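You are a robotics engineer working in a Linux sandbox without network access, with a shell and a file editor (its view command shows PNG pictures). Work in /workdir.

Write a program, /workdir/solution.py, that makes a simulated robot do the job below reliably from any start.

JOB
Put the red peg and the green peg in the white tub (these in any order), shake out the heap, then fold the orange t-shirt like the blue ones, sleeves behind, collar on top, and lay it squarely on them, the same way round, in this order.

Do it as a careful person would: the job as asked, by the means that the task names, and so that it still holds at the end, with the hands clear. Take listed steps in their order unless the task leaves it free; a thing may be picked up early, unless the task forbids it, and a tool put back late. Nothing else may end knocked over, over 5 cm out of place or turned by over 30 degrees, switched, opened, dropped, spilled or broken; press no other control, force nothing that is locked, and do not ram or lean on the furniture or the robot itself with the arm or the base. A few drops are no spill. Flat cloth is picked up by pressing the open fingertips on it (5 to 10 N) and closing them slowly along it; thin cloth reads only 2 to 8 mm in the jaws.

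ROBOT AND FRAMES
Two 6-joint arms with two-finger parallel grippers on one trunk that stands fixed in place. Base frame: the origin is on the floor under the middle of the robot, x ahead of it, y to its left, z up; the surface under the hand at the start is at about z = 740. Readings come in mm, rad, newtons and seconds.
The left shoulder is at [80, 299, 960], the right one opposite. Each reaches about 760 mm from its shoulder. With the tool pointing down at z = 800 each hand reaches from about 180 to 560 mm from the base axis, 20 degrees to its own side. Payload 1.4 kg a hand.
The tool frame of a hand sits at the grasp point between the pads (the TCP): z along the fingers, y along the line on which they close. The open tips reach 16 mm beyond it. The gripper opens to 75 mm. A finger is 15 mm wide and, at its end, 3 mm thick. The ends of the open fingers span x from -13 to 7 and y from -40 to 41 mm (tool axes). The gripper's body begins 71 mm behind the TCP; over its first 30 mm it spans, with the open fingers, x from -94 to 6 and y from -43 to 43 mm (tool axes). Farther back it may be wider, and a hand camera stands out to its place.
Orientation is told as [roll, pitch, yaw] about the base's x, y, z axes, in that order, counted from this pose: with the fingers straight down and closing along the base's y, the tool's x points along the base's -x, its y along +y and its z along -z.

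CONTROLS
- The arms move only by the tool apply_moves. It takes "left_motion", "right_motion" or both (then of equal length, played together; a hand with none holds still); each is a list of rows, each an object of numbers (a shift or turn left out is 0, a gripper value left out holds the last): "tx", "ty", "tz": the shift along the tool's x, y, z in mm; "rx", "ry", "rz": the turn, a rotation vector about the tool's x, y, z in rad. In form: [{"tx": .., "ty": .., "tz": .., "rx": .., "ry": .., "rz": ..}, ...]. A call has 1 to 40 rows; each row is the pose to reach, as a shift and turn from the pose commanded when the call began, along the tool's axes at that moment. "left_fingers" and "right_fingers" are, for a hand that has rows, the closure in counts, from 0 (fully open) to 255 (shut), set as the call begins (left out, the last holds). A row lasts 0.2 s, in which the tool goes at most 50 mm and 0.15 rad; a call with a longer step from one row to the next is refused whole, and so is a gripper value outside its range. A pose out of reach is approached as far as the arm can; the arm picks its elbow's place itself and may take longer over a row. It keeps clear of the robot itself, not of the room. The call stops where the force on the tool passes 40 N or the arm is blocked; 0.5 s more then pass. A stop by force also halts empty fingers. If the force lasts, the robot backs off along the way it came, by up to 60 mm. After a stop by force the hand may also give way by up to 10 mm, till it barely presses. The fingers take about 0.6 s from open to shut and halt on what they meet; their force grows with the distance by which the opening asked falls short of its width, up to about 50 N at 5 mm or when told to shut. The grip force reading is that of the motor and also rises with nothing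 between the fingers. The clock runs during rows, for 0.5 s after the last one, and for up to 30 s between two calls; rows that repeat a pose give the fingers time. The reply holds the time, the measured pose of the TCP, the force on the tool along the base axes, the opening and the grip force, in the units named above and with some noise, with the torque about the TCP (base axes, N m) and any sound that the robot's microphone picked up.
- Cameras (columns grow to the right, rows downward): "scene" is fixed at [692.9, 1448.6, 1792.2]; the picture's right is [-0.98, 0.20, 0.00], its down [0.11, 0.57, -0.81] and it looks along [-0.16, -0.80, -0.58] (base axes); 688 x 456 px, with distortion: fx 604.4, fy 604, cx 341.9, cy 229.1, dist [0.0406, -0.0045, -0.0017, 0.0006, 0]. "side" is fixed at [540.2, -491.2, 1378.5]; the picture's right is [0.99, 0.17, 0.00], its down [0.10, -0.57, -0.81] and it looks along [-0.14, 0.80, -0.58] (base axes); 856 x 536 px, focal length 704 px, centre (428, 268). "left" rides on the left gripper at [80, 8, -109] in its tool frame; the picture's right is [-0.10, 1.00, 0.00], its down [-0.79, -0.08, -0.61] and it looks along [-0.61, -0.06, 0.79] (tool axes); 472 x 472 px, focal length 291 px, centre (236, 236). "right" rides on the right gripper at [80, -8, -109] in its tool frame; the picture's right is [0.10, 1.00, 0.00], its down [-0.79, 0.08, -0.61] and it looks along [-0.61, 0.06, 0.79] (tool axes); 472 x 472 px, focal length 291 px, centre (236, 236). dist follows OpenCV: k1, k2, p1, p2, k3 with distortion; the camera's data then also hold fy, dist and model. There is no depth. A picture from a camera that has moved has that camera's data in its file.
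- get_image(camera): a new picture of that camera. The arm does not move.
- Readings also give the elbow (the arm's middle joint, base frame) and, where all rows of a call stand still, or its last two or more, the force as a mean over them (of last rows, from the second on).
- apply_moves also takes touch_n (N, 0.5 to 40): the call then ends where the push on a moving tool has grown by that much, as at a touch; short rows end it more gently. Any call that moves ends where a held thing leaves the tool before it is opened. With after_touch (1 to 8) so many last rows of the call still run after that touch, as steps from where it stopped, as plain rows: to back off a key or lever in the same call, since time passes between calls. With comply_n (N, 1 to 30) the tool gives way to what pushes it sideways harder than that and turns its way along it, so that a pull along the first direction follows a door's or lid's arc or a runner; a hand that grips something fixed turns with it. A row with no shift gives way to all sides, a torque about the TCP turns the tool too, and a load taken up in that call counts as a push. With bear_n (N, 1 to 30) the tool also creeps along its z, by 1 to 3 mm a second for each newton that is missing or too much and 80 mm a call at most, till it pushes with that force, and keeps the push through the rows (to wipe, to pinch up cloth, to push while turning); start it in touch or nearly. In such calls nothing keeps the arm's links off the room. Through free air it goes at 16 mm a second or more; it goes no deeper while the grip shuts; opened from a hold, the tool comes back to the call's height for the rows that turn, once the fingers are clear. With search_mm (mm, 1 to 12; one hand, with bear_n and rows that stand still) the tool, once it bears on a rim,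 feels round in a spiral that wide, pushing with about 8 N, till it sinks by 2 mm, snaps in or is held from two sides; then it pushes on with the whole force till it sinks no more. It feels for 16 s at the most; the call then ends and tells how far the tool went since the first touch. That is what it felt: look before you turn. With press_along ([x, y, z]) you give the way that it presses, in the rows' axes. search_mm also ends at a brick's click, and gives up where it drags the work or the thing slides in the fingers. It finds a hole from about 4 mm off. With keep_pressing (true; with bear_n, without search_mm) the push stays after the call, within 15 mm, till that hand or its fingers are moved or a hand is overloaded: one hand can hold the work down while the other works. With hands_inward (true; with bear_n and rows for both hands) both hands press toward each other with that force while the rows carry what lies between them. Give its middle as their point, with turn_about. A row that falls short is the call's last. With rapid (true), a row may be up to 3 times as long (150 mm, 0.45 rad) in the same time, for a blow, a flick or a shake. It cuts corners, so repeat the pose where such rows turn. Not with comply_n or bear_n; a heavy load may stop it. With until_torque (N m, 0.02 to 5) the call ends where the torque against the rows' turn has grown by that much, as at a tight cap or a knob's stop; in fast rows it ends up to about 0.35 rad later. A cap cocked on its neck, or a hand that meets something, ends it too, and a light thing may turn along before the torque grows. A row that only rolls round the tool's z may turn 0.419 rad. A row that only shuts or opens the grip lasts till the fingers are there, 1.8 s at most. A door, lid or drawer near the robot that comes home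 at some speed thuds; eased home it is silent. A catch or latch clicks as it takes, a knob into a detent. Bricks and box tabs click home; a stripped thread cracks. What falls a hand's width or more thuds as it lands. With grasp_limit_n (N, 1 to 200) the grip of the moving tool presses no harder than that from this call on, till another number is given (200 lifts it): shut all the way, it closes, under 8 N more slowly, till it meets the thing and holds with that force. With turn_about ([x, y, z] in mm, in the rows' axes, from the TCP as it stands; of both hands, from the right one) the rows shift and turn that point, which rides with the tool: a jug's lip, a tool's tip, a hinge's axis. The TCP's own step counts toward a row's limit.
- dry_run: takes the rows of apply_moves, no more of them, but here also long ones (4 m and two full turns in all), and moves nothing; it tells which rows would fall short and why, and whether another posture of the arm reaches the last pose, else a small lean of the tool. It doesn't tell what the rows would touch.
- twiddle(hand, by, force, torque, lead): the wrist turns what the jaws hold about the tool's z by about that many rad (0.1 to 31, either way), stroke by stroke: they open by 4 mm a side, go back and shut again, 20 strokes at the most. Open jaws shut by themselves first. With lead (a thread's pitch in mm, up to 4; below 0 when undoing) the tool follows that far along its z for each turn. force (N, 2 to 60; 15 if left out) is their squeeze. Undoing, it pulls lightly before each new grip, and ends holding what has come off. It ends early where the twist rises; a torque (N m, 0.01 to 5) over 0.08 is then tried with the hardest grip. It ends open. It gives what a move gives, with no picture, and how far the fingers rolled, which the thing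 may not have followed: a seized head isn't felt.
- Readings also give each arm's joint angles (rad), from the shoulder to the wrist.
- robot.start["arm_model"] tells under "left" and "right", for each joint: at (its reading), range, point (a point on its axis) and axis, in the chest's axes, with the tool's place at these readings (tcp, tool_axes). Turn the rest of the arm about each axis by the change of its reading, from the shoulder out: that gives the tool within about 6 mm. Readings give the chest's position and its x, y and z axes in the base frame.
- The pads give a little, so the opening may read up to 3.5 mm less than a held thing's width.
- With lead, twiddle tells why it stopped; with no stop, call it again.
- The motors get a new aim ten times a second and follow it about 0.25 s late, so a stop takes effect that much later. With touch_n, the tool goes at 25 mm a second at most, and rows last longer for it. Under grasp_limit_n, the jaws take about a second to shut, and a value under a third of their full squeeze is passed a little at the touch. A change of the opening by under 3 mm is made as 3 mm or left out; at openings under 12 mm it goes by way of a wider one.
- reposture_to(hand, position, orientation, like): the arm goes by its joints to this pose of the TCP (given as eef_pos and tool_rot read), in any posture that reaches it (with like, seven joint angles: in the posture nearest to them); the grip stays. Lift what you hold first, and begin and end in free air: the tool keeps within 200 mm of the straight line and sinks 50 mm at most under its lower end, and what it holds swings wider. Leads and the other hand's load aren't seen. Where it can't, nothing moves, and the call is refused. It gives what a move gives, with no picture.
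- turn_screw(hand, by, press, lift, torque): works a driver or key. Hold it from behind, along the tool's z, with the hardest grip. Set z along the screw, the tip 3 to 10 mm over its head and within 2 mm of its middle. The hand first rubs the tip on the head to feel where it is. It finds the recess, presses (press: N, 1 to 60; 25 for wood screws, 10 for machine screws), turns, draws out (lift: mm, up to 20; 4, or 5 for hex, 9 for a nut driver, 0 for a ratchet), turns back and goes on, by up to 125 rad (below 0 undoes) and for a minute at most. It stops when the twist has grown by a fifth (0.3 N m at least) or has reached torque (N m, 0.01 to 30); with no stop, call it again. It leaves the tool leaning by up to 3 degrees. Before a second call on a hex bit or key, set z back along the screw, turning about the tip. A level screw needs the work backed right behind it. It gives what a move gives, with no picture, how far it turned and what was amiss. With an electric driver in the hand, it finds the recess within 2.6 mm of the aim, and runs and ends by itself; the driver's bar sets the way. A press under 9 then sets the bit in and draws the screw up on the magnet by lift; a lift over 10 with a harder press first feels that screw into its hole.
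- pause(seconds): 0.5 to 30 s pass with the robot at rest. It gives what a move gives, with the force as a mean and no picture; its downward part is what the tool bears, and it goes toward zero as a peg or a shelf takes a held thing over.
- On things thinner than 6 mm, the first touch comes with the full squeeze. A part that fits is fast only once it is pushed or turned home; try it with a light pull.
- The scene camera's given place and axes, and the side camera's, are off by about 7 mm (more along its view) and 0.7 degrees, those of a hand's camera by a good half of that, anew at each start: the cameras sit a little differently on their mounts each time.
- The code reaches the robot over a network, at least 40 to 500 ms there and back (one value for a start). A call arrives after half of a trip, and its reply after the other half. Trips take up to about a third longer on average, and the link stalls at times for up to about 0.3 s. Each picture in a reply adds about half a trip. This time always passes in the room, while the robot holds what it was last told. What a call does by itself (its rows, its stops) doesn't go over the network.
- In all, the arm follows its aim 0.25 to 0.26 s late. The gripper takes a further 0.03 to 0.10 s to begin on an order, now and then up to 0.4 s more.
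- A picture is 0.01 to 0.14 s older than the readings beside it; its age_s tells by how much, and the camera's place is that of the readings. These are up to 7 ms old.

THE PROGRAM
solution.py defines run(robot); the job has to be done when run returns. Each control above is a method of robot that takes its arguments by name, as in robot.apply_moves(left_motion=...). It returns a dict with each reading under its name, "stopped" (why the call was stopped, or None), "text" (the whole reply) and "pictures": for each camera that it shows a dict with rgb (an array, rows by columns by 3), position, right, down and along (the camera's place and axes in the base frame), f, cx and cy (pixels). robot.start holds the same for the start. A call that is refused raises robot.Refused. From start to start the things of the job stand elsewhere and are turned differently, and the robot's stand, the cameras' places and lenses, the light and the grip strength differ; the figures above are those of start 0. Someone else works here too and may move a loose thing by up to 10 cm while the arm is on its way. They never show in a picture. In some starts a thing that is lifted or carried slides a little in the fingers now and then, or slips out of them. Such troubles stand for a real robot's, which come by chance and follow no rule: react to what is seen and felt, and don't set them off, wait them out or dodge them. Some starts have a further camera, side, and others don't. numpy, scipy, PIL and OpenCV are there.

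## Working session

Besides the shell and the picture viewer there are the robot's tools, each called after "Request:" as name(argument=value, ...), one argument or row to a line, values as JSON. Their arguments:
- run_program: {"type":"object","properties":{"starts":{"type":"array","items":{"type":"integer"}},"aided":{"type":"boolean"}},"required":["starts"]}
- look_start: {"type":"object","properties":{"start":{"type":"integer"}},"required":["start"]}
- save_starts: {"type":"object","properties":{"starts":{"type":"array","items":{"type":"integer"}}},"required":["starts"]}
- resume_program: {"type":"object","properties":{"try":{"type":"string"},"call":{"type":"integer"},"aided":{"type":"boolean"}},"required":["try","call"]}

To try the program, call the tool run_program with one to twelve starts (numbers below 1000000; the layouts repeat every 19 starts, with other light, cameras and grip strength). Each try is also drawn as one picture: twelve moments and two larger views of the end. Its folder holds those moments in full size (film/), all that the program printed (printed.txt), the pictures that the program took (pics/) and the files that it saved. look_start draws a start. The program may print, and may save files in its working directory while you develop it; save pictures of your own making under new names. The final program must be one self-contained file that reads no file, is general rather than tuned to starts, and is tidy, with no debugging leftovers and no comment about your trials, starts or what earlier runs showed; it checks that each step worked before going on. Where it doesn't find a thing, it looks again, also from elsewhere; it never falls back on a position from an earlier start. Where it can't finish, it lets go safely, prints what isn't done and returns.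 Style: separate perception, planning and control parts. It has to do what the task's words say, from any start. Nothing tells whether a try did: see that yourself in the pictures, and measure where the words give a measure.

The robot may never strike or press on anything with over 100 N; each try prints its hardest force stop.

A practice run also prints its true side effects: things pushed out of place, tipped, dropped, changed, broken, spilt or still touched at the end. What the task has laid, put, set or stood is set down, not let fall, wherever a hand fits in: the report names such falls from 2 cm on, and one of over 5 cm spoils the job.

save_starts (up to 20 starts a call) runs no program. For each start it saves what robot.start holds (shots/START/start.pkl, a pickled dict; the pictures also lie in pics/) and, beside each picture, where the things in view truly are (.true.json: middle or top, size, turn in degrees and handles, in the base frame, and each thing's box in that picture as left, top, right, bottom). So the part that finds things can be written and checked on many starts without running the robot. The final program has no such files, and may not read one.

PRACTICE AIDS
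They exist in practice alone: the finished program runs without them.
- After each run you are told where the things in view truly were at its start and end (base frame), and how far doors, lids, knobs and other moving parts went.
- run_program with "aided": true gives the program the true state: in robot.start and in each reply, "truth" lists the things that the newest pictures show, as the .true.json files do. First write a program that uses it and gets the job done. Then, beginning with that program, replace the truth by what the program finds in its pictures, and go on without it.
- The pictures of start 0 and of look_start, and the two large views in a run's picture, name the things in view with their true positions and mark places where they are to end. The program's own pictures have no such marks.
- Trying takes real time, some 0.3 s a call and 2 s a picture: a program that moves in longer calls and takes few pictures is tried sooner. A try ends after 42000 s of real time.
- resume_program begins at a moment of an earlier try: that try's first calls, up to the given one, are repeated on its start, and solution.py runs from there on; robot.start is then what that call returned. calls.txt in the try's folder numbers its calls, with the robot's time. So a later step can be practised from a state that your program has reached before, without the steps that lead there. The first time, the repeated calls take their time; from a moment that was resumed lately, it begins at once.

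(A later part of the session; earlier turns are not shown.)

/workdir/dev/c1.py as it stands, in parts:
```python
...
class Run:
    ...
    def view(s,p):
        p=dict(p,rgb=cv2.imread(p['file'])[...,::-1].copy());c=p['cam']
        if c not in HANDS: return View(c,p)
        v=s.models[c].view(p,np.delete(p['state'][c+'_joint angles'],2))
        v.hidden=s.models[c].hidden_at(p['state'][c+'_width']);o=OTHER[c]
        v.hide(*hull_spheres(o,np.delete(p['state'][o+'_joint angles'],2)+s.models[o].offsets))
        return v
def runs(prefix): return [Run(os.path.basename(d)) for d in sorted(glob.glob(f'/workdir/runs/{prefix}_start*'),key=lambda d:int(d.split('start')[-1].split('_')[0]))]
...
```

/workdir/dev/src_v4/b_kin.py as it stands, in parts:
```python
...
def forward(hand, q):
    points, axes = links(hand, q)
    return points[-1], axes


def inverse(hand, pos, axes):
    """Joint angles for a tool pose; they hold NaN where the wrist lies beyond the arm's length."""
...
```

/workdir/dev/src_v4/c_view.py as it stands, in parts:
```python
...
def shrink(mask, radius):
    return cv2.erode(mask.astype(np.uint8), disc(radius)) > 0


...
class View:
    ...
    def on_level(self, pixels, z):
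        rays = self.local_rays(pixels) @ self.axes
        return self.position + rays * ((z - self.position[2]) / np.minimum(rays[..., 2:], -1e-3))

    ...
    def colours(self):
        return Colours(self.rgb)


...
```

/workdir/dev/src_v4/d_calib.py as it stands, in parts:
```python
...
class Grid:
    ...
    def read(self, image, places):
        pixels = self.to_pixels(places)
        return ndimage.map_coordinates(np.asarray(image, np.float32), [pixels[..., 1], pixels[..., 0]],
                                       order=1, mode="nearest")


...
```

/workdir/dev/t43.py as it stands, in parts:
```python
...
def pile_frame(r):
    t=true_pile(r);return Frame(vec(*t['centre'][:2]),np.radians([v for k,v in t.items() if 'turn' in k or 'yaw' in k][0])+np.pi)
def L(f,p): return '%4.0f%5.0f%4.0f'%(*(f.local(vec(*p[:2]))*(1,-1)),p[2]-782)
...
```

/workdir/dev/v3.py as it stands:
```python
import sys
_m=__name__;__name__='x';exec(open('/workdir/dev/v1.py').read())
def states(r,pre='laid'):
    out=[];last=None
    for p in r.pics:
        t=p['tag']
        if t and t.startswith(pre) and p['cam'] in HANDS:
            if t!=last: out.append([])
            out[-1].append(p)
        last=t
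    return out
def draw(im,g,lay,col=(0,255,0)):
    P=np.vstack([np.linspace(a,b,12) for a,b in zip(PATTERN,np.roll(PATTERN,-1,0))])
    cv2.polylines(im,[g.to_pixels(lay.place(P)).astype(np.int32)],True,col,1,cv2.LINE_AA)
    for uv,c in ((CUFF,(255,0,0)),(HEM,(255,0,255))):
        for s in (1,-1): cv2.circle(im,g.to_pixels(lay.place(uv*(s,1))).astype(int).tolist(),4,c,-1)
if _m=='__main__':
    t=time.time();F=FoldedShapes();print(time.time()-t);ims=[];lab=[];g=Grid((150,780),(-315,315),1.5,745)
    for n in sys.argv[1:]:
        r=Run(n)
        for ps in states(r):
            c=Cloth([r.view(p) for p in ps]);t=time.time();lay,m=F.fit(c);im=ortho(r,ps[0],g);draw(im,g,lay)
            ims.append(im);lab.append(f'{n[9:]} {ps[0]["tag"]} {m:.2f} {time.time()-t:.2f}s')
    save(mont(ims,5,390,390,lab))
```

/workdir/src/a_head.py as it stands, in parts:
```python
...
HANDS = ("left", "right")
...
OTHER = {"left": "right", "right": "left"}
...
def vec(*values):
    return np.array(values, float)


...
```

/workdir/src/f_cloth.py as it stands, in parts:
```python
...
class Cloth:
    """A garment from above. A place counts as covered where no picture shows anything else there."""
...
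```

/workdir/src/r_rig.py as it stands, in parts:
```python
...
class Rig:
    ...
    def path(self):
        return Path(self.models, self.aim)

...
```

View /workdir/view/a.png

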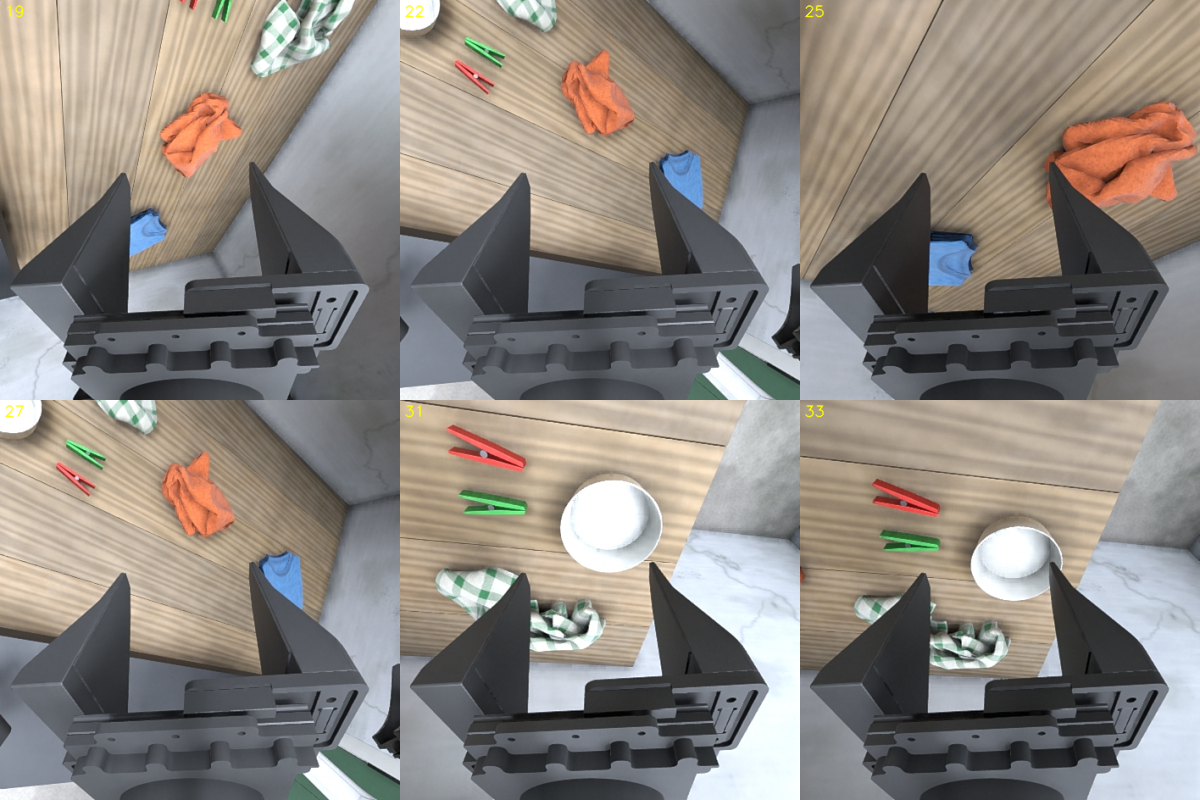

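```bash
cd /workdir && ls shots | wc -l; cat > dev/t53.py <<'E'
exec(open('/workdir/dev/c1.py').read())
seen=set()
for d in sorted(glob.glob('/workdir/runs/0*_start*'))[::-1]:
    n=os.path.basename(d)
    if not os.path.exists(d+'/log2.pkl'): continue
    st=int(n.split('start')[1].split('_')[0])
    if st in seen: continue
    r=Run(n)
    if 'models' not in r.kept or r.calls[0][2]['clock']>1: continue
    seen.add(st);out=[]
    for h in HANDS:
        W=[];G=[];O=[];B=[];L=[]
        for p in [p for p in r.pics if p['cam']==h][:8]:
            v=r.view(p);c=v.colours();f=np.dstack([c.rg,c.gb,c.light])[::3,::3]
            P=v.on_level(np.dstack(np.meshgrid(np.arange(472),np.arange(472)))[::3,::3],740)
            on=(P[...,0]>260)&(P[...,0]<700)&(np.abs(P[...,1])<450)&~v.hidden[::3,::3]
            W.append(f[on]);G.append(f[118:140,40:120].reshape(-1,3));O.append(f[on&shrink(c.orange,3)[::3,::3]]);B.append(f[on&shrink(c.blue,2)[::3,::3]])
        W,G,O,B=[np.vstack(a) for a in (W,G,O,B)]
        m=lambda a:np.median(a,0) if len(a) else np.zeros(3)
        out.append('w %.2f %.2f %3.0f (%.2f %.2f)'%(*m(W),*np.percentile(W[:,0]+W[:,1],[15,80]))+' g %5.2f %5.2f'%tuple(m(G)[:2])+' o %.2f %.2f'%tuple(m(O)[:2])+' b %.2f %.2f'%tuple(m(B)[:2]))
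    print(n[:3],'%2d'%st,' | '.join(out))
E
python3 dev/t53.py
```

```text
20
032 59 w 0.09 0.13 177 (0.17 0.27) g -0.04 -0.06 o 0.57 0.36 b -0.37 -0.33 | w 0.05 0.10 160 (0.11 0.20) g -0.08 -0.08 o 0.53 0.33 b -0.47 -0.37
032 58 w 0.16 0.19 164 (0.31 0.41) g  0.04  0.01 o 0.63 0.45 b -0.30 -0.27 | w 0.15 0.19 202 (0.29 0.39) g  0.03  0.02 o 0.61 0.43 b -0.36 -0.28
032 57 w 0.12 0.19 173 (0.26 0.36) g -0.01 -0.00 o 0.59 0.40 b -0.34 -0.27 | w 0.12 0.18 178 (0.27 0.36) g -0.01  0.00 o 0.60 0.42 b -0.39 -0.29
032 56 w 0.17 0.26 143 (0.38 0.48) g  0.03  0.06 o 0.65 0.48 b -0.31 -0.24 | w 0.15 0.22 142 (0.32 0.44) g  0.02  0.05 o 0.66 0.48 b -0.37 -0.28
032 55 w 0.11 0.15 129 (0.22 0.32) g -0.02 -0.04 o 0.61 0.37 b -0.36 -0.33 | w 0.08 0.14 121 (0.19 0.29) g -0.06 -0.05 o 0.59 0.39 b -0.45 -0.35
032 54 w 0.09 0.19 164 (0.24 0.33) g -0.04  0.01 o 0.57 0.43 b -0.38 -0.27 | w 0.16 0.23 153 (0.35 0.45) g  0.05  0.08 o 0.65 0.49 b -0.36 -0.25
032 53 w 0.13 0.20 157 (0.29 0.39) g -0.01  0.01 o 0.62 0.45 b -0.34 -0.28 | w 0.12 0.19 127 (-0.46 0.36) g -0.02  0.00 o 0.62 0.43 b -0.41 -0.30
032 52 w 0.16 0.26 114 (0.36 0.47) g  0.03  0.07 o 0.65 0.50 b -0.33 -0.25 | w 0.17 0.25 147 (0.34 0.48) g  0.04  0.08 o 0.67 0.51 b -0.35 -0.24
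032 51 w 0.12 0.20 138 (0.28 0.37) g -0.02 -0.00 o 0.60 0.41 b -0.35 -0.28 | w 0.15 0.22 167 (0.33 0.42) g  0.02  0.03 o 0.64 0.46 b -0.37 -0.27
032 50 w 0.14 0.20 191 (0.29 0.40) g  0.03  0.04 o 0.59 0.42 b -0.32 -0.25 | w 0.16 0.22 182 (0.32 0.43) g  0.05  0.06 o 0.63 0.45 b -0.35 -0.25
032 49 w 0.16 0.26 192 (0.37 0.48) g  0.05  0.09 o 0.63 0.50 b -0.30 -0.22 | w 0.10 0.25 158 (0.30 0.41) g -0.03  0.09 o 0.57 0.50 b -0.42 -0.24
032 48 w 0.14 0.22 139 (0.32 0.41) g  0.00  0.03 o 0.64 0.45 b -0.34 -0.27 | w 0.15 0.21 142 (0.31 0.41) g  0.01  0.03 o 0.65 0.45 b -0.38 -0.29
016 47 w 0.14 0.20 136 (0.29 0.39) g  0.00  0.00 o 0.62 0.41 b -0.34 -0.28 | w 0.11 0.18 158 (0.24 0.35) g -0.02  0.00 o 0.60 0.43 b -0.41 -0.30
016 46 w 0.08 0.20 131 (0.24 0.34) g -0.05  0.01 o 0.58 0.42 b -0.39 -0.29 | w 0.10 0.21 135 (0.26 0.37) g -0.04  0.03 o 0.60 0.45 b -0.43 -0.29
016 45 w 0.14 0.24 194 (0.32 0.43) g  0.01  0.06 o 0.61 0.48 b -0.32 -0.23 | w 0.12 0.23 171 (0.30 0.41) g  0.01  0.08 o 0.61 0.48 b -0.39 -0.25
016 44 w 0.11 0.20 127 (0.26 0.36) g -0.03  0.00 o 0.60 0.41 b -0.37 -0.29 | w 0.14 0.20 149 (0.30 0.39) g  0.00  0.01 o 0.64 0.44 b -0.39 -0.29
016 43 w 0.13 0.23 173 (0.31 0.41) g  0.00  0.04 o 0.61 0.46 b -0.34 -0.25 | w 0.11 0.22 173 (0.29 0.39) g -0.02  0.05 o 0.58 0.47 b -0.40 -0.26
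016 42 w 0.07 0.18 178 (0.20 0.30) g -0.05  0.00 o 0.55 0.44 b -0.40 -0.27 | w 0.09 0.17 168 (0.21 0.32) g -0.03  0.01 o 0.57 0.42 b -0.43 -0.29
016 41 w 0.18 0.29 156 (0.42 0.52) g  0.05  0.10 o 0.65 0.52 b -0.29 -0.19 | w 0.16 0.26 198 (0.37 0.47) g  0.03  0.09 o 0.61 0.51 b -0.35 -0.22
016 40 w 0.16 0.25 150 (0.37 0.46) g  0.03  0.06 o 0.65 0.48 b -0.30 -0.24 | w 0.15 0.23 161 (0.35 0.44) g  0.02  0.05 o 0.64 0.47 b -0.37 -0.26
016 39 w 0.15 0.20 188 (0.32 0.41) g  0.02  0.01 o 0.63 0.46 b -0.31 -0.27 | w 0.17 0.26 163 (0.39 0.49) g  0.04  0.09 o 0.66 0.51 b -0.35 -0.23
016 38 w 0.13 0.19 146 (0.27 0.38) g  0.02  0.02 o 0.63 0.40 b -0.32 -0.29 | w 0.14 0.21 145 (0.31 0.42) g  0.03  0.08 o 0.63 0.45 b -0.38 -0.28
016 37 w 0.21 0.30 169 (0.46 0.56) g  0.10  0.13 o 0.69 0.52 b -0.26 -0.20 | w 0.17 0.23 160 (0.34 0.46) g  0.06  0.07 o 0.66 0.47 b -0.35 -0.26
016 36 w 0.14 0.26 168 (0.36 0.46) g  0.02  0.08 o 0.61 0.49 b -0.32 -0.22 | w 0.15 0.24 177 (0.33 0.45) g  0.03  0.07 o 0.63 0.49 b -0.36 -0.24
009 35 w 0.13 0.19 161 (0.27 0.37) g  0.00  0.01 o 0.58 0.42 b -0.34 -0.27 | w 0.13 0.18 162 (0.26 0.37) g  0.01  0.02 o 0.60 0.43 b -0.39 -0.29
009 34 w 0.21 0.26 155 (0.43 0.53) g  0.10  0.09 o 0.71 0.52 b -0.27 -0.24 | w 0.17 0.22 147 (0.06 0.45) g  0.04  0.05 o 0.67 0.47 b -0.36 -0.29
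009 33 w 0.16 0.20 121 (0.32 0.42) g  0.02  0.00 o 0.66 0.44 b -0.32 -0.29 | w 0.16 0.18 145 (0.28 0.40) g  0.02  0.00 o 0.66 0.43 b -0.37 -0.31
009 32 w 0.11 0.22 153 (0.29 0.39) g -0.02  0.03 o 0.59 0.44 b -0.36 -0.25 | w 0.11 0.17 146 (0.24 0.34) g -0.02 -0.01 o 0.60 0.42 b -0.42 -0.31
009 31 w 0.16 0.27 135 (0.39 0.49) g  0.02  0.08 o 0.65 0.49 b -0.31 -0.22 | w 0.20 0.27 166 (0.42 0.52) g  0.07  0.10 o 0.69 0.51 b -0.32 -0.23
009 30 w 0.14 0.21 136 (0.31 0.40) g  0.00  0.01 o 0.63 0.43 b -0.34 -0.27 | w 0.12 0.20 133 (0.28 0.38) g -0.02  0.01 o 0.62 0.45 b -0.40 -0.29
009 29 w 0.17 0.22 170 (0.34 0.44) g  0.04  0.03 o 0.66 0.45 b -0.30 -0.25 | w 0.09 0.17 145 (0.21 0.32) g -0.03 -0.01 o 0.59 0.41 b -0.44 -0.31
009 28 w 0.09 0.22 155 (0.27 0.37) g -0.04  0.03 o 0.57 0.45 b -0.38 -0.25 | w 0.16 0.24 179 (0.30 0.45) g  0.03  0.06 o 0.64 0.49 b -0.36 -0.25
009 27 w 0.16 0.26 137 (0.38 0.47) g  0.02  0.07 o 0.65 0.49 b -0.31 -0.24 | w 0.18 0.25 136 (0.38 0.48) g  0.05  0.08 o 0.68 0.51 b -0.35 -0.26
009 26 w 0.15 0.24 173 (0.34 0.44) g  0.02  0.05 o 0.63 0.48 b -0.31 -0.23 | w 0.09 0.19 161 (0.22 0.33) g -0.04  0.01 o 0.58 0.44 b -0.43 -0.28
009 25 w 0.14 0.22 141 (0.32 0.42) g  0.01  0.02 o 0.63 0.43 b -0.33 -0.26 | w 0.11 0.20 166 (0.26 0.36) g -0.02  0.02 o 0.61 0.43 b -0.40 -0.28
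009 24 w 0.13 0.21 179 (0.29 0.38) g -0.00  0.02 o 0.58 0.43 b -0.33 -0.25 | w 0.16 0.24 182 (0.36 0.45) g  0.04  0.07 o 0.62 0.48 b -0.34 -0.24
008 23 w 0.16 0.22 147 (0.33 0.43) g  0.02  0.03 o 0.65 0.48 b -0.32 -0.27 | w 0.17 0.21 158 (0.33 0.44) g  0.03  0.03 o 0.66 0.46 b -0.35 -0.28
008 22 w 0.15 0.25 133 (0.36 0.46) g  0.03  0.08 o 0.64 0.49 b -0.33 -0.24 | w 0.11 0.20 147 (0.27 0.37) g -0.00  0.05 o 0.60 0.45 b -0.41 -0.29
008 21 w 0.14 0.22 145 (0.32 0.42) g  0.01  0.03 o 0.63 0.46 b -0.33 -0.26 | w 0.10 0.19 146 (0.25 0.34) g -0.04  0.00 o 0.59 0.42 b -0.43 -0.30
008 20 w 0.16 0.25 144 (0.37 0.47) g  0.03  0.07 o 0.67 0.52 b -0.32 -0.25 | w 0.17 0.26 137 (0.38 0.49) g  0.04  0.07 o 0.67 0.51 b -0.36 -0.26
008 19 w 0.19 0.24 150 (0.39 0.49) g  0.07  0.07 o 0.68 0.47 b -0.28 -0.26 | w 0.16 0.19 164 (0.31 0.41) g  0.02  0.01 o 0.65 0.44 b -0.36 -0.30
008 18 w 0.08 0.21 162 (0.24 0.34) g -0.05  0.02 o 0.56 0.41 b -0.39 -0.27 | w 0.13 0.19 146 (0.26 0.37) g -0.00  0.01 o 0.62 0.43 b -0.40 -0.30
008 17 w 0.15 0.23 138 (0.34 0.44) g  0.03  0.05 o 0.65 0.47 b -0.33 -0.27 | w 0.15 0.23 135 (0.33 0.44) g  0.03  0.07 o 0.65 0.49 b -0.38 -0.29
008 16 w 0.11 0.16 170 (0.22 0.32) g -0.01 -0.01 o 0.58 0.39 b -0.36 -0.30 | w 0.10 0.12 167 (0.17 0.28) g -0.03 -0.05 o 0.57 0.37 b -0.42 -0.34
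008 15 w 0.15 0.25 152 (0.36 0.46) g  0.02  0.06 o 0.65 0.50 b -0.32 -0.25 | w 0.13 0.23 133 (-0.23 0.42) g  0.00  0.05 o 0.63 0.48 b -0.40 -0.28
008 14 w 0.13 0.22 147 (0.30 0.40) g  0.00  0.03 o 0.62 0.46 b -0.34 -0.28 | w 0.07 0.20 149 (0.21 0.33) g -0.06  0.03 o 0.57 0.46 b -0.45 -0.29
008 13 w 0.14 0.19 149 (0.28 0.38) g  0.01 -0.00 o 0.62 0.40 b -0.32 -0.30 | w 0.17 0.18 155 (0.29 0.40) g  0.04  0.01 o 0.66 0.43 b -0.35 -0.30
008 12 w 0.12 0.21 101 (0.29 0.39) g -0.02  0.01 o 0.62 0.42 b -0.37 -0.29 | w 0.12 0.18 150 (0.26 0.35) g -0.02 -0.00 o 0.62 0.41 b -0.41 -0.31
007  9 w 0.12 0.19 144 (0.26 0.36) g -0.00  0.01 o 0.61 0.41 b -0.35 -0.29 | w 0.16 0.20 144 (0.29 0.41) g  0.04  0.04 o 0.66 0.46 b -0.37 -0.28
007  8 w 0.20 0.23 136 (0.40 0.49) g  0.08  0.04 o 0.70 0.47 b -0.26 -0.26 | w 0.13 0.20 138 (0.30 0.40) g  0.00  0.03 o 0.64 0.46 b -0.39 -0.29
007  7 w 0.13 0.19 189 (0.25 0.36) g  0.02  0.03 o 0.61 0.42 b -0.34 -0.29 | w 0.18 0.20 163 (0.32 0.43) g  0.06  0.04 o 0.67 0.45 b -0.34 -0.29
007  6 w 0.15 0.27 142 (0.38 0.48) g  0.03  0.10 o 0.65 0.49 b -0.31 -0.23 | w 0.22 0.29 151 (0.46 0.57) g  0.09  0.12 o 0.71 0.54 b -0.30 -0.22
007  5 w 0.14 0.25 159 (0.33 0.44) g  0.02  0.07 o 0.62 0.49 b -0.32 -0.23 | w 0.18 0.27 161 (0.41 0.51) g  0.07  0.13 o 0.65 0.53 b -0.34 -0.21
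007  4 w 0.14 0.22 137 (0.32 0.41) g  0.01  0.04 o 0.64 0.49 b -0.34 -0.26 | w 0.14 0.21 164 (0.31 0.41) g  0.02  0.04 o 0.64 0.46 b -0.38 -0.28
007  3 w 0.13 0.24 154 (0.32 0.43) g  0.00  0.05 o 0.60 0.47 b -0.34 -0.25 | w 0.14 0.23 160 (0.32 0.43) g  0.02  0.06 o 0.63 0.49 b -0.38 -0.26
007  2 w 0.14 0.21 143 (0.30 0.40) g -0.00  0.01 o 0.63 0.44 b -0.33 -0.27 | w 0.12 0.17 147 (0.26 0.35) g -0.01 -0.01 o 0.61 0.41 b -0.41 -0.32
007 11 w 0.17 0.24 149 (0.37 0.47) g  0.05  0.07 o 0.66 0.47 b -0.31 -0.26 | w 0.14 0.24 158 (0.34 0.45) g  0.02  0.09 o 0.64 0.50 b -0.37 -0.26
007 10 w 0.15 0.21 180 (0.32 0.41) g  0.02  0.02 o 0.62 0.45 b -0.31 -0.25 | w 0.13 0.18 180 (0.27 0.37) g  0.01  0.01 o 0.61 0.43 b -0.37 -0.28
007  1 w 0.17 0.24 161 (0.35 0.45) g  0.04  0.05 o 0.64 0.50 b -0.30 -0.23 | w 0.09 0.19 173 (0.25 0.34) g -0.04  0.02 o 0.57 0.44 b -0.42 -0.28
007  0 w 0.13 0.19 133 (0.28 0.38) g -0.01 -0.01 o 0.62 0.40 b -0.34 -0.30 | w 0.16 0.18 146 (0.31 0.40) g  0.03 -0.00 o 0.66 0.42 b -0.36 -0.31
```

```bash
cd /workdir && cat > dev/t54.py <<'E'
exec(open('/workdir/dev/c1.py').read())
r=Run('032_start51')
n=0
for i,(name,kw,res,t,cpu) in enumerate(r.calls):
    if 'refused' in res or 'short by' in res.get('text',''):
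        print(i,name,{k:v for k,v in kw.items() if 'motion' not in k},res.get('refused'))
        for h in HANDS:
            if h+'_motion' in kw:
                M=np.array([[0]*6]+[list(x.values()) for x in kw[h+'_motion']]);R=Rotation.from_rotvec(M[:,3:])
                print(h,'shift',np.linalg.norm(np.diff(M[:,:3],axis=0),axis=1).round());print('  geo',(R[:-1].inv()*R[1:]).magnitude());print('  dif',np.linalg.norm(np.diff(M[:,3:],axis=0),axis=1));print('  tot',np.linalg.norm(M[1:,3:],axis=1))
        n+=1
        if n>2: break
E
python3 dev/t54.py; grep -n "" runs/032_start51/notes.txt | sed -n 3,30p | cut -c1-200; cat dev/t49.py
```

```text
62 apply_moves {'rapid': True} row 10 steps farther than a row can; nothing moved
left shift [ 18.  27.  41.  79.  94.  73.  44.  22.  96. 104. 104. 104.]
  geo [0.07 0.12 0.19 0.28 0.37 0.3  0.19 0.1  0.36 0.39 0.39 0.39]
  dif [0.07 0.12 0.19 0.28 0.38 0.31 0.19 0.1  0.39 0.42 0.42 0.42]
  tot [0.07 0.19 0.38 0.62 0.94 1.22 1.39 1.48 1.39 1.49 1.39 1.49]
right shift [ 31.  54.  91. 111. 112.  87.  49.  31. 101. 110. 110. 110.]
  geo [0.08 0.14 0.26 0.33 0.36 0.31 0.19 0.12 0.43 0.45 0.45 0.45]
  dif [0.08 0.14 0.26 0.33 0.36 0.31 0.2  0.13 0.47 0.5  0.5  0.5 ]
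  tot [0.08 0.22 0.48 0.81 1.16 1.44 1.61 1.7  1.53 1.72 1.53 1.72]
77 apply_moves {'rapid': True} row 9 steps farther than a row can; nothing moved
left shift [ 32.  62.  98. 111.  94.  60.  28. 102. 104. 104. 104.]
  geo [0.08 0.13 0.21 0.38 0.36 0.24 0.12 0.38 0.39 0.39 0.39]
  dif [0.08 0.13 0.21 0.38 0.36 0.25 0.12 0.4  0.41 0.41 0.41]
  tot [0.08 0.21 0.42 0.75 1.08 1.31 1.42 1.26 1.41 1.26 1.41]
right shift [ 23.  33.  54. 120. 102.  57.  33. 101. 110. 110. 110.]
  geo [0.1  0.17 0.26 0.4  0.37 0.23 0.13 0.43 0.45 0.45 0.45]
  dif [0.1  0.17 0.26 0.4  0.37 0.23 0.14 0.47 0.5  0.5  0.5 ]
  tot [0.1  0.27 0.54 0.86 1.19 1.39 1.51 1.44 1.51 1.44 1.51]
92 apply_moves {'rapid': True} None
left shift [ 17.  27.  41.  79.  94.  73.  44.  22.  96. 104. 104. 104.]
  geo [0.08 0.12 0.19 0.28 0.37 0.31 0.19 0.1  0.36 0.39 0.39 0.39]
  dif [0.08 0.12 0.19 0.28 0.38 0.31 0.19 0.1  0.39 0.42 0.42 0.42]
  tot [0.08 0.2  0.38 0.63 0.95 1.22 1.4  1.49 1.4  1.49 1.4  1.49]
right shift [ 31.  53.  86. 112. 112.  87.  49.  31. 104. 111. 111. 111.]
  geo [0.08 0.11 0.18 0.29 0.38 0.28 0.16 0.1  0.32 0.34 0.34 0.34]
  dif [0.08 0.11 0.18 0.29 0.38 0.29 0.16 0.1  0.33 0.35 0.35 0.35]
  tot [0.08 0.18 0.36 0.62 0.95 1.21 1.36 1.45 1.19 1.46 1.19 1.46]
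3:[55 75s 2m] S1 Cloth(266 sun)
4:[55 75s 2m] shake_out Cloth(266 sun)
5:[57 82s 4m]   pinched ('l', [584, 85], 'jaw', 111, 'w', 1.9)
6:[61 94s 10m]   pinched ('r', [338, -74], 'jaw', 101, 'w', 2.1)
7:[61 94s 10m] lay {l,r}
8:[62 94s 10m] REFUSED apply_moves row 10 steps farther than a row can; nothing moved
9:[62 94s 10m] TROUBLE lay a move was refused: row 10 steps farther than a row can; nothing moved 1.7 2.1
10:[62 94s 10m] put_down
11:[70 110s 16m] S2 Cloth(286 sun)
12:[70 110s 16m] shake_out Cloth(286 sun)
13:[72 116s 17m]   pinched ('r', [465, -119], 'jaw', 156, 'w', 2.3)
14:[76 128s 21m]   pinched ('l', [436, 211], 'jaw', 61, 'w', 2.3)
15:[76 128s 21m] lay {l,r}
16:[77 128s 21m] REFUSED apply_moves row 9 steps farther than a row can; nothing moved
17:[77 128s 21m] TROUBLE lay a move was refused: row 9 steps farther than a row can; nothing moved 2.3 2.1
18:[77 128s 21m] put_down
19:[85 144s 25m] S3 Cloth(290 sun)
20:[85 144s 25m] shake_out Cloth(290 sun)
21:[87 151s 27m]   pinched ('l', [523, 84], 'jaw', 53, 'w', 3.8)
22:[91 163s 32m]   pinched ('r', [336, -65], 'jaw', 62, 'w', 2.1)
23:[91 163s 32m] lay {l,r}
24:[92 166s 33m] left hand out of reach, approached as far as the arm can: row 11 (row 11: joint 4 at its end (1 is at the shoulder); short by 10.0 mm and 0.052 rad)
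25:[92 166s 33m] TROUBLE lay a hand did not get to its place 3.6 1.9
26:[92 166s 33m] put_down
27:[102 184s 35m] S4 Cloth(322 sun)
28:[102 184s 35m] shake_out Cloth(322 sun)
29:[104 190s 35m]   pinched ('r', [497, -118], 'jaw', 161, 'w', 2.7)
30:[108 203s 38m]   pinched ('l', [395, 116], 'jaw', 86, 'w', 2.9)
import sys
__name__='x';exec(open('/workdir/dev/v7.py').read())
r=Run(sys.argv[1]);f=open(r.dir+'/log2.pkl','rb');L=[]
try:
    while 1: L.append(pickle.load(f))
except EOFError: pass
L=[l for l in L if l[0]!='keep']
for n in map(int,sys.argv[2:]):
    name,kw,rr,*_=L[n];print(n,name,{k:(len(v) if isinstance(v,list) else v) for k,v in kw.items()},rr.get('stopped'))
    Q={h:np.delete(rr[h+'_joint angles'],2) for h in HANDS}
    for h in HANDS:
        m=r.models[h];tip,ax=m.pose(Q[h]);print(' ',h,Q[h],'tip',tip.round(),'z',ax[:,2].round(2),'x',ax[:,0].round(2),'F',rr[h+'_force'],'w',rr[h+'_width'],'room %.0f floor %.0f'%(room_gap(h,Q[h]+m.offsets),floor_gap(m,Q[h])))
    print('  gap',true_gap(r.models,Q['left'],Q['right']))
if os.environ.get('ROWS'):
    for h in HANDS:
        if h+'_motion' in kw: print(h,np.array([list(x.values()) for x in kw[h+'_motion']][:int(os.environ['ROWS'])]).round(2))
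    print(rr['text'][:500])
```

```bash
cd /workdir && cat > dev/t55.py <<'E'
import sys
exec(open('/workdir/dev/c1.py').read())
for r in [r for a in sys.argv[1:] for r in runs(a)]:
  prev=None
  for i,(name,kw,res,t,cpu) in enumerate(r.calls):
    if 'short by' in res.get('text','') and name=='apply_moves':
        print(r.name,i,[l for l in res['text'].split('\n') if not re.match(r'(left_|right_|chest|clock)',l)],res['clock']-prev['clock'])
        for h in HANDS:
            if h+' hand out' in res['text']:
                q0=np.delete(prev[h+'_joint angles'],2);p,R=forward(h,q0)
                M=np.array([list(x.values()) for x in kw[h+'_motion']])
                Q=inverse(h,p+M[:,:3]@R.T,R@Rotation.from_rotvec(M[:,3:]).as_matrix());print(len(Q),np.c_[Q,forward(h,Q)[0]][-5:]);q=np.delete(res[h+'_joint angles'],2);print('end',q,forward(h,q)[0],'other',res[OTHER[h]+'_eef_pos'])
    if 'clock' in res and 'left_eef_pos' in res: prev=res
E
python3 dev/t55.py 032
```

```text
032_start51 92 ['left hand out of reach, approached as far as the arm can: row 11 (row 11: joint 4 at its end (1 is at the shoulder); short by 10.0 mm and 0.052 rad)', "left joints allow a turn about the tool's z of: [0.524, 0.0]", "right joints allow a turn about the tool's z of: [0.349, -0.524]"] 3.5999999999999943
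12 [[   0.14    0.2     0.69    1.38    1.22   -1.29  456.98  226.32 1254.21]
 [   0.2     0.29    0.82    1.51    1.34   -1.38  457.53  225.23 1158.55]
 [   0.14    0.18    0.69    1.37    1.22   -1.28  453.08  226.75 1262.81]
 [   0.2     0.29    0.82    1.51    1.34   -1.38  457.53  225.23 1158.55]
 [   0.14    0.18    0.69    1.37    1.22   -1.28  453.08  226.75 1262.81]]
end [ 0.21  0.32  0.73  1.49  1.15 -1.36] [ 462.01  186.57 1179.68] other [462.9, -218.6, 1182.5]
032_start55 71 ["left hand out of reach, approached as far as the arm can: row 13 (row 13: the arm can't take that pose from this posture; short by 10.0 mm and 0.052 rad)", "left joints allow a turn about the tool's z of: [1.222, 0.0]", "right joints allow a turn about the tool's z of: [0.175, -0.524]"] 3.4000000000000057
19 [[   0.23    0.39    0.58    0.79    0.54   -0.54  474.48   66.33 1319.79]
 [   0.29    0.44    0.52    1.06    0.73   -0.71  479.07   63.82 1267.67]
 [   0.35    0.54    0.38    1.32    0.91   -0.87  478.22   63.58 1220.1 ]
 [   0.29    0.42    0.54    1.05    0.71   -0.7   475.55   66.09 1272.76]
 [   0.23    0.39    0.58    0.79    0.54   -0.54  474.48   66.33 1319.79]]
end [ 0.34  0.52  0.33  1.32  0.86 -0.83] [ 467.74   66.87 1247.45] other [465.5, -242.7, 1167.5]
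```

```bash
cd /workdir && grep -h "short by" runs/0{08,09,16}_*/notes.txt | sed 's/out of reach, approached as far as the arm can//' | cut -c1-200 | head -20; cat > dev/t56.py <<'E'
import sys
exec(open('/workdir/dev/c1.py').read())
for r in [r for a in sys.argv[1:] for r in runs(a)]:
  prev=None
  for i,(name,kw,res,t,cpu) in enumerate(r.calls):
    if 'short by' in res.get('text','') and name=='apply_moves':
        o=[]
        for h in HANDS:
            if h+'_motion' in kw:
                q0=np.delete(prev[h+'_joint angles'],2);p,R=forward(h,q0)
                M=np.array([list(x.values()) for x in kw[h+'_motion']]);P=p+M[:,:3]@R.T;d=np.linalg.norm(P-res[h+'_eef_pos'],axis=1)
                o.append((h,len(M),'nearest row',d.argmin()+1,d.min().round(),'end miss',d[-1].round(),np.delete(res[h+'_joint angles'],2)))
        print(r.name,i,kw.get('rapid'),re.findall(r'(\w+) hand out.*?can: (.*?) \(',res['text']),*o)
    if 'clock' in res and 'left_eef_pos' in res: prev=res
E
python3 dev/t56.py 008 009 016 | cut -c1-330
```

```text
[94 179s 29m] right hand : row 15 (row 15: the arm would meet the other arm; short by 13.0 mm and 0.052 rad)
[87 149s 28m] right hand : row 1 (row 1: the arm can't take that pose from this posture; short by 0.0 mm and 0.052 rad)
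[91 182s 32m] right hand : row 10 (row 10: joint 4 at its end (1 is at the shoulder); short by 13.0 mm and 0.035 rad)
[77 148s 20m] right hand : row 13 (row 13: the arm would meet the other arm; short by 25.0 mm and 0.07 rad)
[78 150s 20m] left hand : row 5 (row 5: the arm would meet the other arm; short by 45.0 mm and 0.07 rad)
[79 151s 20m] left hand : row 3 (row 3: the arm would meet the other arm; short by 5.0 mm and 0.0 rad)
[97 175s 25m] right hand : row 10 (row 10: joint 4 at its end (1 is at the shoulder); short by 14.0 mm and 0.052 rad)
008_start18 94 True [('right', 'row 15')] ('left', 22, 'nearest row', 14, 8.0, 'end miss', 125.0, array([ 1.02,  0.98,  0.89,  1.24,  1.3 , -1.51])) ('right', 22, 'nearest row', 14, 7.0, 'end miss', 134.0, array([0.24, 0.92, 1.06, 1.25, 1.34, 0.57]))
008_start21 87 True [('right', 'row 1')] ('left', 14, 'nearest row', 1, 4.0, 'end miss', 445.0, array([ 0.68,  0.42,  2.22,  0.49,  1.6 , -0.93])) ('right', 14, 'nearest row', 1, 1.0, 'end miss', 458.0, array([ 0.55,  0.84,  1.75,  1.02,  1.27, -0.4 ]))
008_start22 91 True [('right', 'row 10')] ('left', 12, 'nearest row', 10, 13.0, 'end miss', 13.0, array([0.07, 0.27, 0.55, 1.5 , 1.4 , 1.8 ])) ('right', 12, 'nearest row', 8, 9.0, 'end miss', 10.0, array([0.16, 0.31, 0.48, 1.5 , 1.4 , 1.98]))
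009_start29 77 True [('right', 'row 13')] ('left', 19, 'nearest row', 7, 9.0, 'end miss', 95.0, array([ 1.12,  0.94,  1.07,  0.85,  1.58, -0.15])) ('right', 19, 'nearest row', 12, 4.0, 'end miss', 138.0, array([ 0.37,  0.87,  1.07,  0.99,  1.18, -1.2 ]))
009_start29 78 True [('left', 'row 5')] ('left', 5, 'nearest row', 1, 4.0, 'end miss', 45.0, array([ 1.12,  0.94,  1.06,  0.86,  1.58, -0.15])) ('right', 5, 'nearest row', 5, 13.0, 'end miss', 13.0, array([ 0.36,  0.85,  0.94,  1.06,  1.16, -1.2 ]))
009_start29 79 True [('left', 'row 3')] ('left', 13, 'nearest row', 1, 5.0, 'end miss', 517.0, array([ 1.12,  0.93,  1.05,  0.9 ,  1.57, -0.14])) ('right', 13, 'nearest row', 3, 3.0, 'end miss', 404.0, array([ 0.35,  0.85,  0.89,  1.1 ,  1.15, -1.22]))
016_start41 97 True [('right', 'row 10')] ('left', 12, 'nearest row', 8, 15.0, 'end miss', 15.0, array([0.08, 0.3 , 0.59, 1.45, 1.27, 1.65])) ('right', 12, 'nearest row', 8, 13.0, 'end miss', 16.0, array([ 0.16,  0.39,  0.28,  1.48,  0.99, -1.19]))
```

```bash
cd /workdir && cat dev/t43.py dev/v4.py; cat > dev/t57.py <<'E'
exec(open('/workdir/dev/c1.py').read())
r=Run('032_start54');p=[p for p in r.pics if p['tag']=='end'][-1]
for t in p['truth']: print(t)
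E
python3 dev/t57.py
```

```text
import sys
__name__='x';exec(open('/workdir/dev/v7.py').read())
def pile_frame(r):
    t=true_pile(r);return Frame(vec(*t['centre'][:2]),np.radians([v for k,v in t.items() if 'turn' in k or 'yaw' in k][0])+np.pi)
def L(f,p): return '%4.0f%5.0f%4.0f'%(*(f.local(vec(*p[:2]))*(1,-1)),p[2]-782)
def tips(r,p): return [r.models[h].pose(np.delete(p['state'][h+'_joint angles'],2))[0] for h in HANDS]
if sys.argv[0].endswith('t43.py'):
 for r in [r for a in sys.argv[1:] for r in ([Run(a)] if '_' in a else runs(a))]:
    N=open(r.dir+'/notes.txt').read()
    if 'slant ' not in N or true_pile(r) is None: continue
    ps=states(r,'s')[-1];f=pile_frame(r);hd=float(re.findall(r'stack Box.*\] (-?\d+) over',N)[-1]);c=Cloth([r.view(p) for p in ps],z=751);b=Box(c,np.radians(hd));K=keys_of(ps[0])
    print(r.name,'strip hem',b.local(K[:2,:2])[:,0].round(),'sl',b.local(K[2:4,:2])[:,0].round(),'neck',b.local(K[4,:2]).round())
    for p in [p for p in r.pics if p['tag']=='x'+ps[0]['tag'][1:]][3:6:2]:
        K=keys_of(p)
        if K is None: continue
        print(' |'.join(L(f,t) for t in tips(r,p)),'  hem',L(f,K[0]),'|',L(f,K[1]),' sl',f.local(K[2:4,:2])[:,0].round(),' neck',L(f,K[4]))
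import sys,os
_mm=__name__;__name__='x';exec(open('/workdir/dev/v3.py').read())
F=FoldedShapes()
def panel(r,ps,g,fit=True):
    c=Cloth([r.view(p) for p in ps]);lay=F.fit(c);k=int(ps[0]['tag'][1:])
    V=[r.view(p) for p in ps[:2]];im=ortho(r,ps[0],g);im2=ortho(r,ps[1],g);m=V[0].sample(~V[0].hidden,g.points)<0.9;im[m]=im2[m]
    if fit and lay.misfit<0.4: 
        P=lay.place(np.vstack([np.linspace(a,b,12) for a,b in zip(PATTERN,np.roll(PATTERN,-1,0))]));b=lay.beyond(P);P=P-2*np.minimum(b,0)[:,None]*toward(lay.crease.heading)
        cv2.polylines(im,[g.to_pixels(P).astype(np.int32)],True,(0,255,0) if lay.misfit<0.25 else (0,120,0),1,cv2.LINE_AA)
    for h,p,j,n in r.kept.get('pinch',[]):
        if n==k: cv2.line(im,g.to_pixels(p-22*j).astype(int).tolist(),g.to_pixels(p+22*j).astype(int).tolist(),(255,255,0) if h=='left' else (255,0,0),2)
    if c.print_place is not None: cv2.circle(im,g.to_pixels(c.print_place).astype(int).tolist(),3,(255,0,255),-1)
    return im,f'{r.name[9:]} s{k} m{lay.misfit:.2f} a{c.area/100:.0f}'
if _mm=='__main__':
    g=Grid((170,770),(-290,310),2.4,745);ims=[];lab=[];cols=int(os.environ.get("COLS",6))
    for n in sys.argv[2:]:
        r=Run(sys.argv[1]+'_start'+n);S=states(r,'s')[1:]+[]
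        for ps in S:
            a,b=panel(r,ps,g);ims.append(a);lab.append(b)
    save(mont(ims,cols,245,245,lab))
{'name': 'red peg', 'centre': [486.0, 465.0, 752.0], 'size': [76.0, 24.0, 16.0], 'yaw': 24.0, 'tilt': 0, 'foot_top_z': [744.0, 760.0]}
{'name': 'peg tub', 'top': [499.0, 445.0, 744.0], 'size': [76.0, 76.0], 'yaw': -86.0}
{'name': 'green peg', 'centre': [502.0, 431.0, 752.0], 'size': [76.0, 24.0, 16.0], 'yaw': 19.0, 'tilt': 0, 'foot_top_z': [744.0, 760.0]}
{'name': 'orange t-shirt', 'centre': [460.0, -366.0, 798.0], 'corners': [[380.0, -270.0, 795.0], [344.0, -433.0, 804.0], [564.0, -461.0, 787.0], [588.0, -290.0, 794.0]], 'top_z': 822.0, 'own_corners': [[535.0, -367.0, 791.0], [527.0, -420.0, 789.0], [516.0, -368.0, 796.0], [505.0, -414.0, 802.0]], 'lies_open': 0.27, 'neck': [579.0, -373.0, 782.0]}
{'name': 'folded blue t-shirt', 'centre': [464.0, -368.0, 771.0], 'size': [189.0, 229.0, 21.0], 'yaw': -96.0, 'tilt': 0, 'foot_top_z': [761.0, 782.0]}
{'name': 'folded blue t-shirt', 'centre': [473.0, -382.0, 750.0], 'size': [189.0, 229.0, 21.0], 'yaw': -98.0, 'tilt': 0, 'foot_top_z': [738.0, 762.0]}
```

View /workdir/runs/032_start50/film.png

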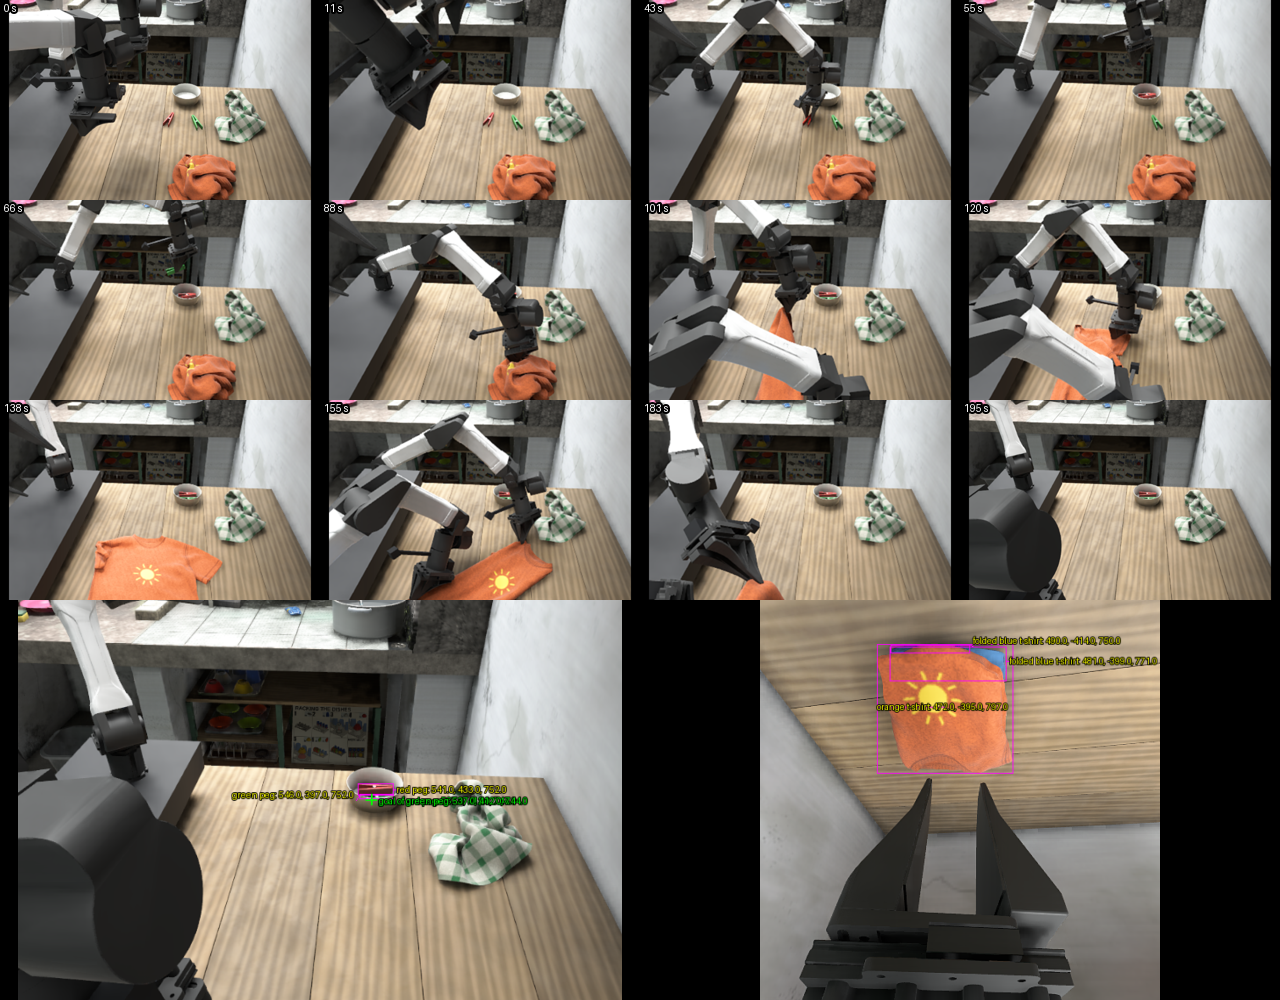

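```bash
cd /workdir && cat > dev/t57.py <<'E'
import sys
__name__='x';exec(open('/workdir/dev/t43.py').read())
for r in runs('032')+runs('031')+runs('030'):
    e=[p for p in r.pics if p['tag']=='end']
    if not e: continue
    p=e[-1];t=[t for t in p['truth'] if 'orange' in t['name']][0];f=pile_frame(r);v=r.view(p);c=Cloth([v],z=795);C=np.array(t['corners'])
    D=np.array([(-1,1),(-1,-1),(1,-1),(1,1)])/2**.5
    print(r.name[9:],'cam',(v.position-vec(*f.origin,782)).round(),'excess',((c.outline@D.T).max(0)-(C[:,:2]@D.T).max(0)).round(),'|'.join(L(f,k) for k in C),'top',t['top_z']-782,'open',t['lies_open'],round(c.area/t['lies_open']))
E
python3 dev/t57.py
```

```text
48 cam [-254.   38.  367.] excess [ -3.   7.  -8. -18.]   73  -98  19| -85 -103   8|-105  102  12|  94   92   0 top 42.0 open 0.28 128457
49 cam [-238.   75.  366.] excess [ -2.   6. -14. -28.]  108   99 -13|  91 -110  28| -58 -116  21| -86   92   6 top 45.0 open 0.28 135671
50 cam [-247.   60.  361.] excess [ -2.   0.  -8. -13.]   72  -95  13| -85 -117  27| -92  104   1| 118   89  -1 top 44.0 open 0.3 136160
52 cam [-259.   22.  371.] excess [-4.  5.  5. -1.]   69 -102   9| -82 -111  21|-101   66  -1|  50  112   1 top 50.0 open 0.26 137200
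53 cam [-254.    8.  367.] excess [  1.   2.  -8. -17.]   78 -104   7| -68 -109  26| -92  115   2|  94  107   5 top 36.0 open 0.28 124843
54 cam [-243.   41.  359.] excess [ -1.   1. -19.  -8.]   89  -94  13| -77 -113  22| -82  109   5|  91  115  12 top 40.0 open 0.27 130993
55 cam [-258.   43.  373.] excess [  1.   1. -23.  -2.]  109   76  16|  68 -105  16| -89 -117  17|-115   86 -15 top 41.0 open 0.3 126640
56 cam [-250.   25.  368.] excess [ 4.  4. -6.  2.]   82  -93  17| -75 -103  21|-108   94   0|  91   96  24 top 40.0 open 0.28 134443
57 cam [-248.   50.  368.] excess [ -1.   3. -22.  10.]  102   89  11|  59 -110  26| -84 -104  22|-110  102  -9 top 46.0 open 0.3 134640
58 cam [-251.   51.  365.] excess [ -1.   1.   3. -21.]   77 -114  12| -74 -118  20|-108   61  -6| 109   76 -11 top 49.0 open 0.28 135314
44 cam [-264.   35.  368.] excess [ -5.   1. -22.  -7.]   97   99  12|  82 -110  11| -70 -113  24|-105   81   1 top 39.0 open 0.28 126371
39 cam [-248.   50.  360.] excess [  0.   2.  -8. -16.]   76 -108  16| -93 -103  30|-103   79   4| 107   73   0 top 44.0 open 0.28 132343
```

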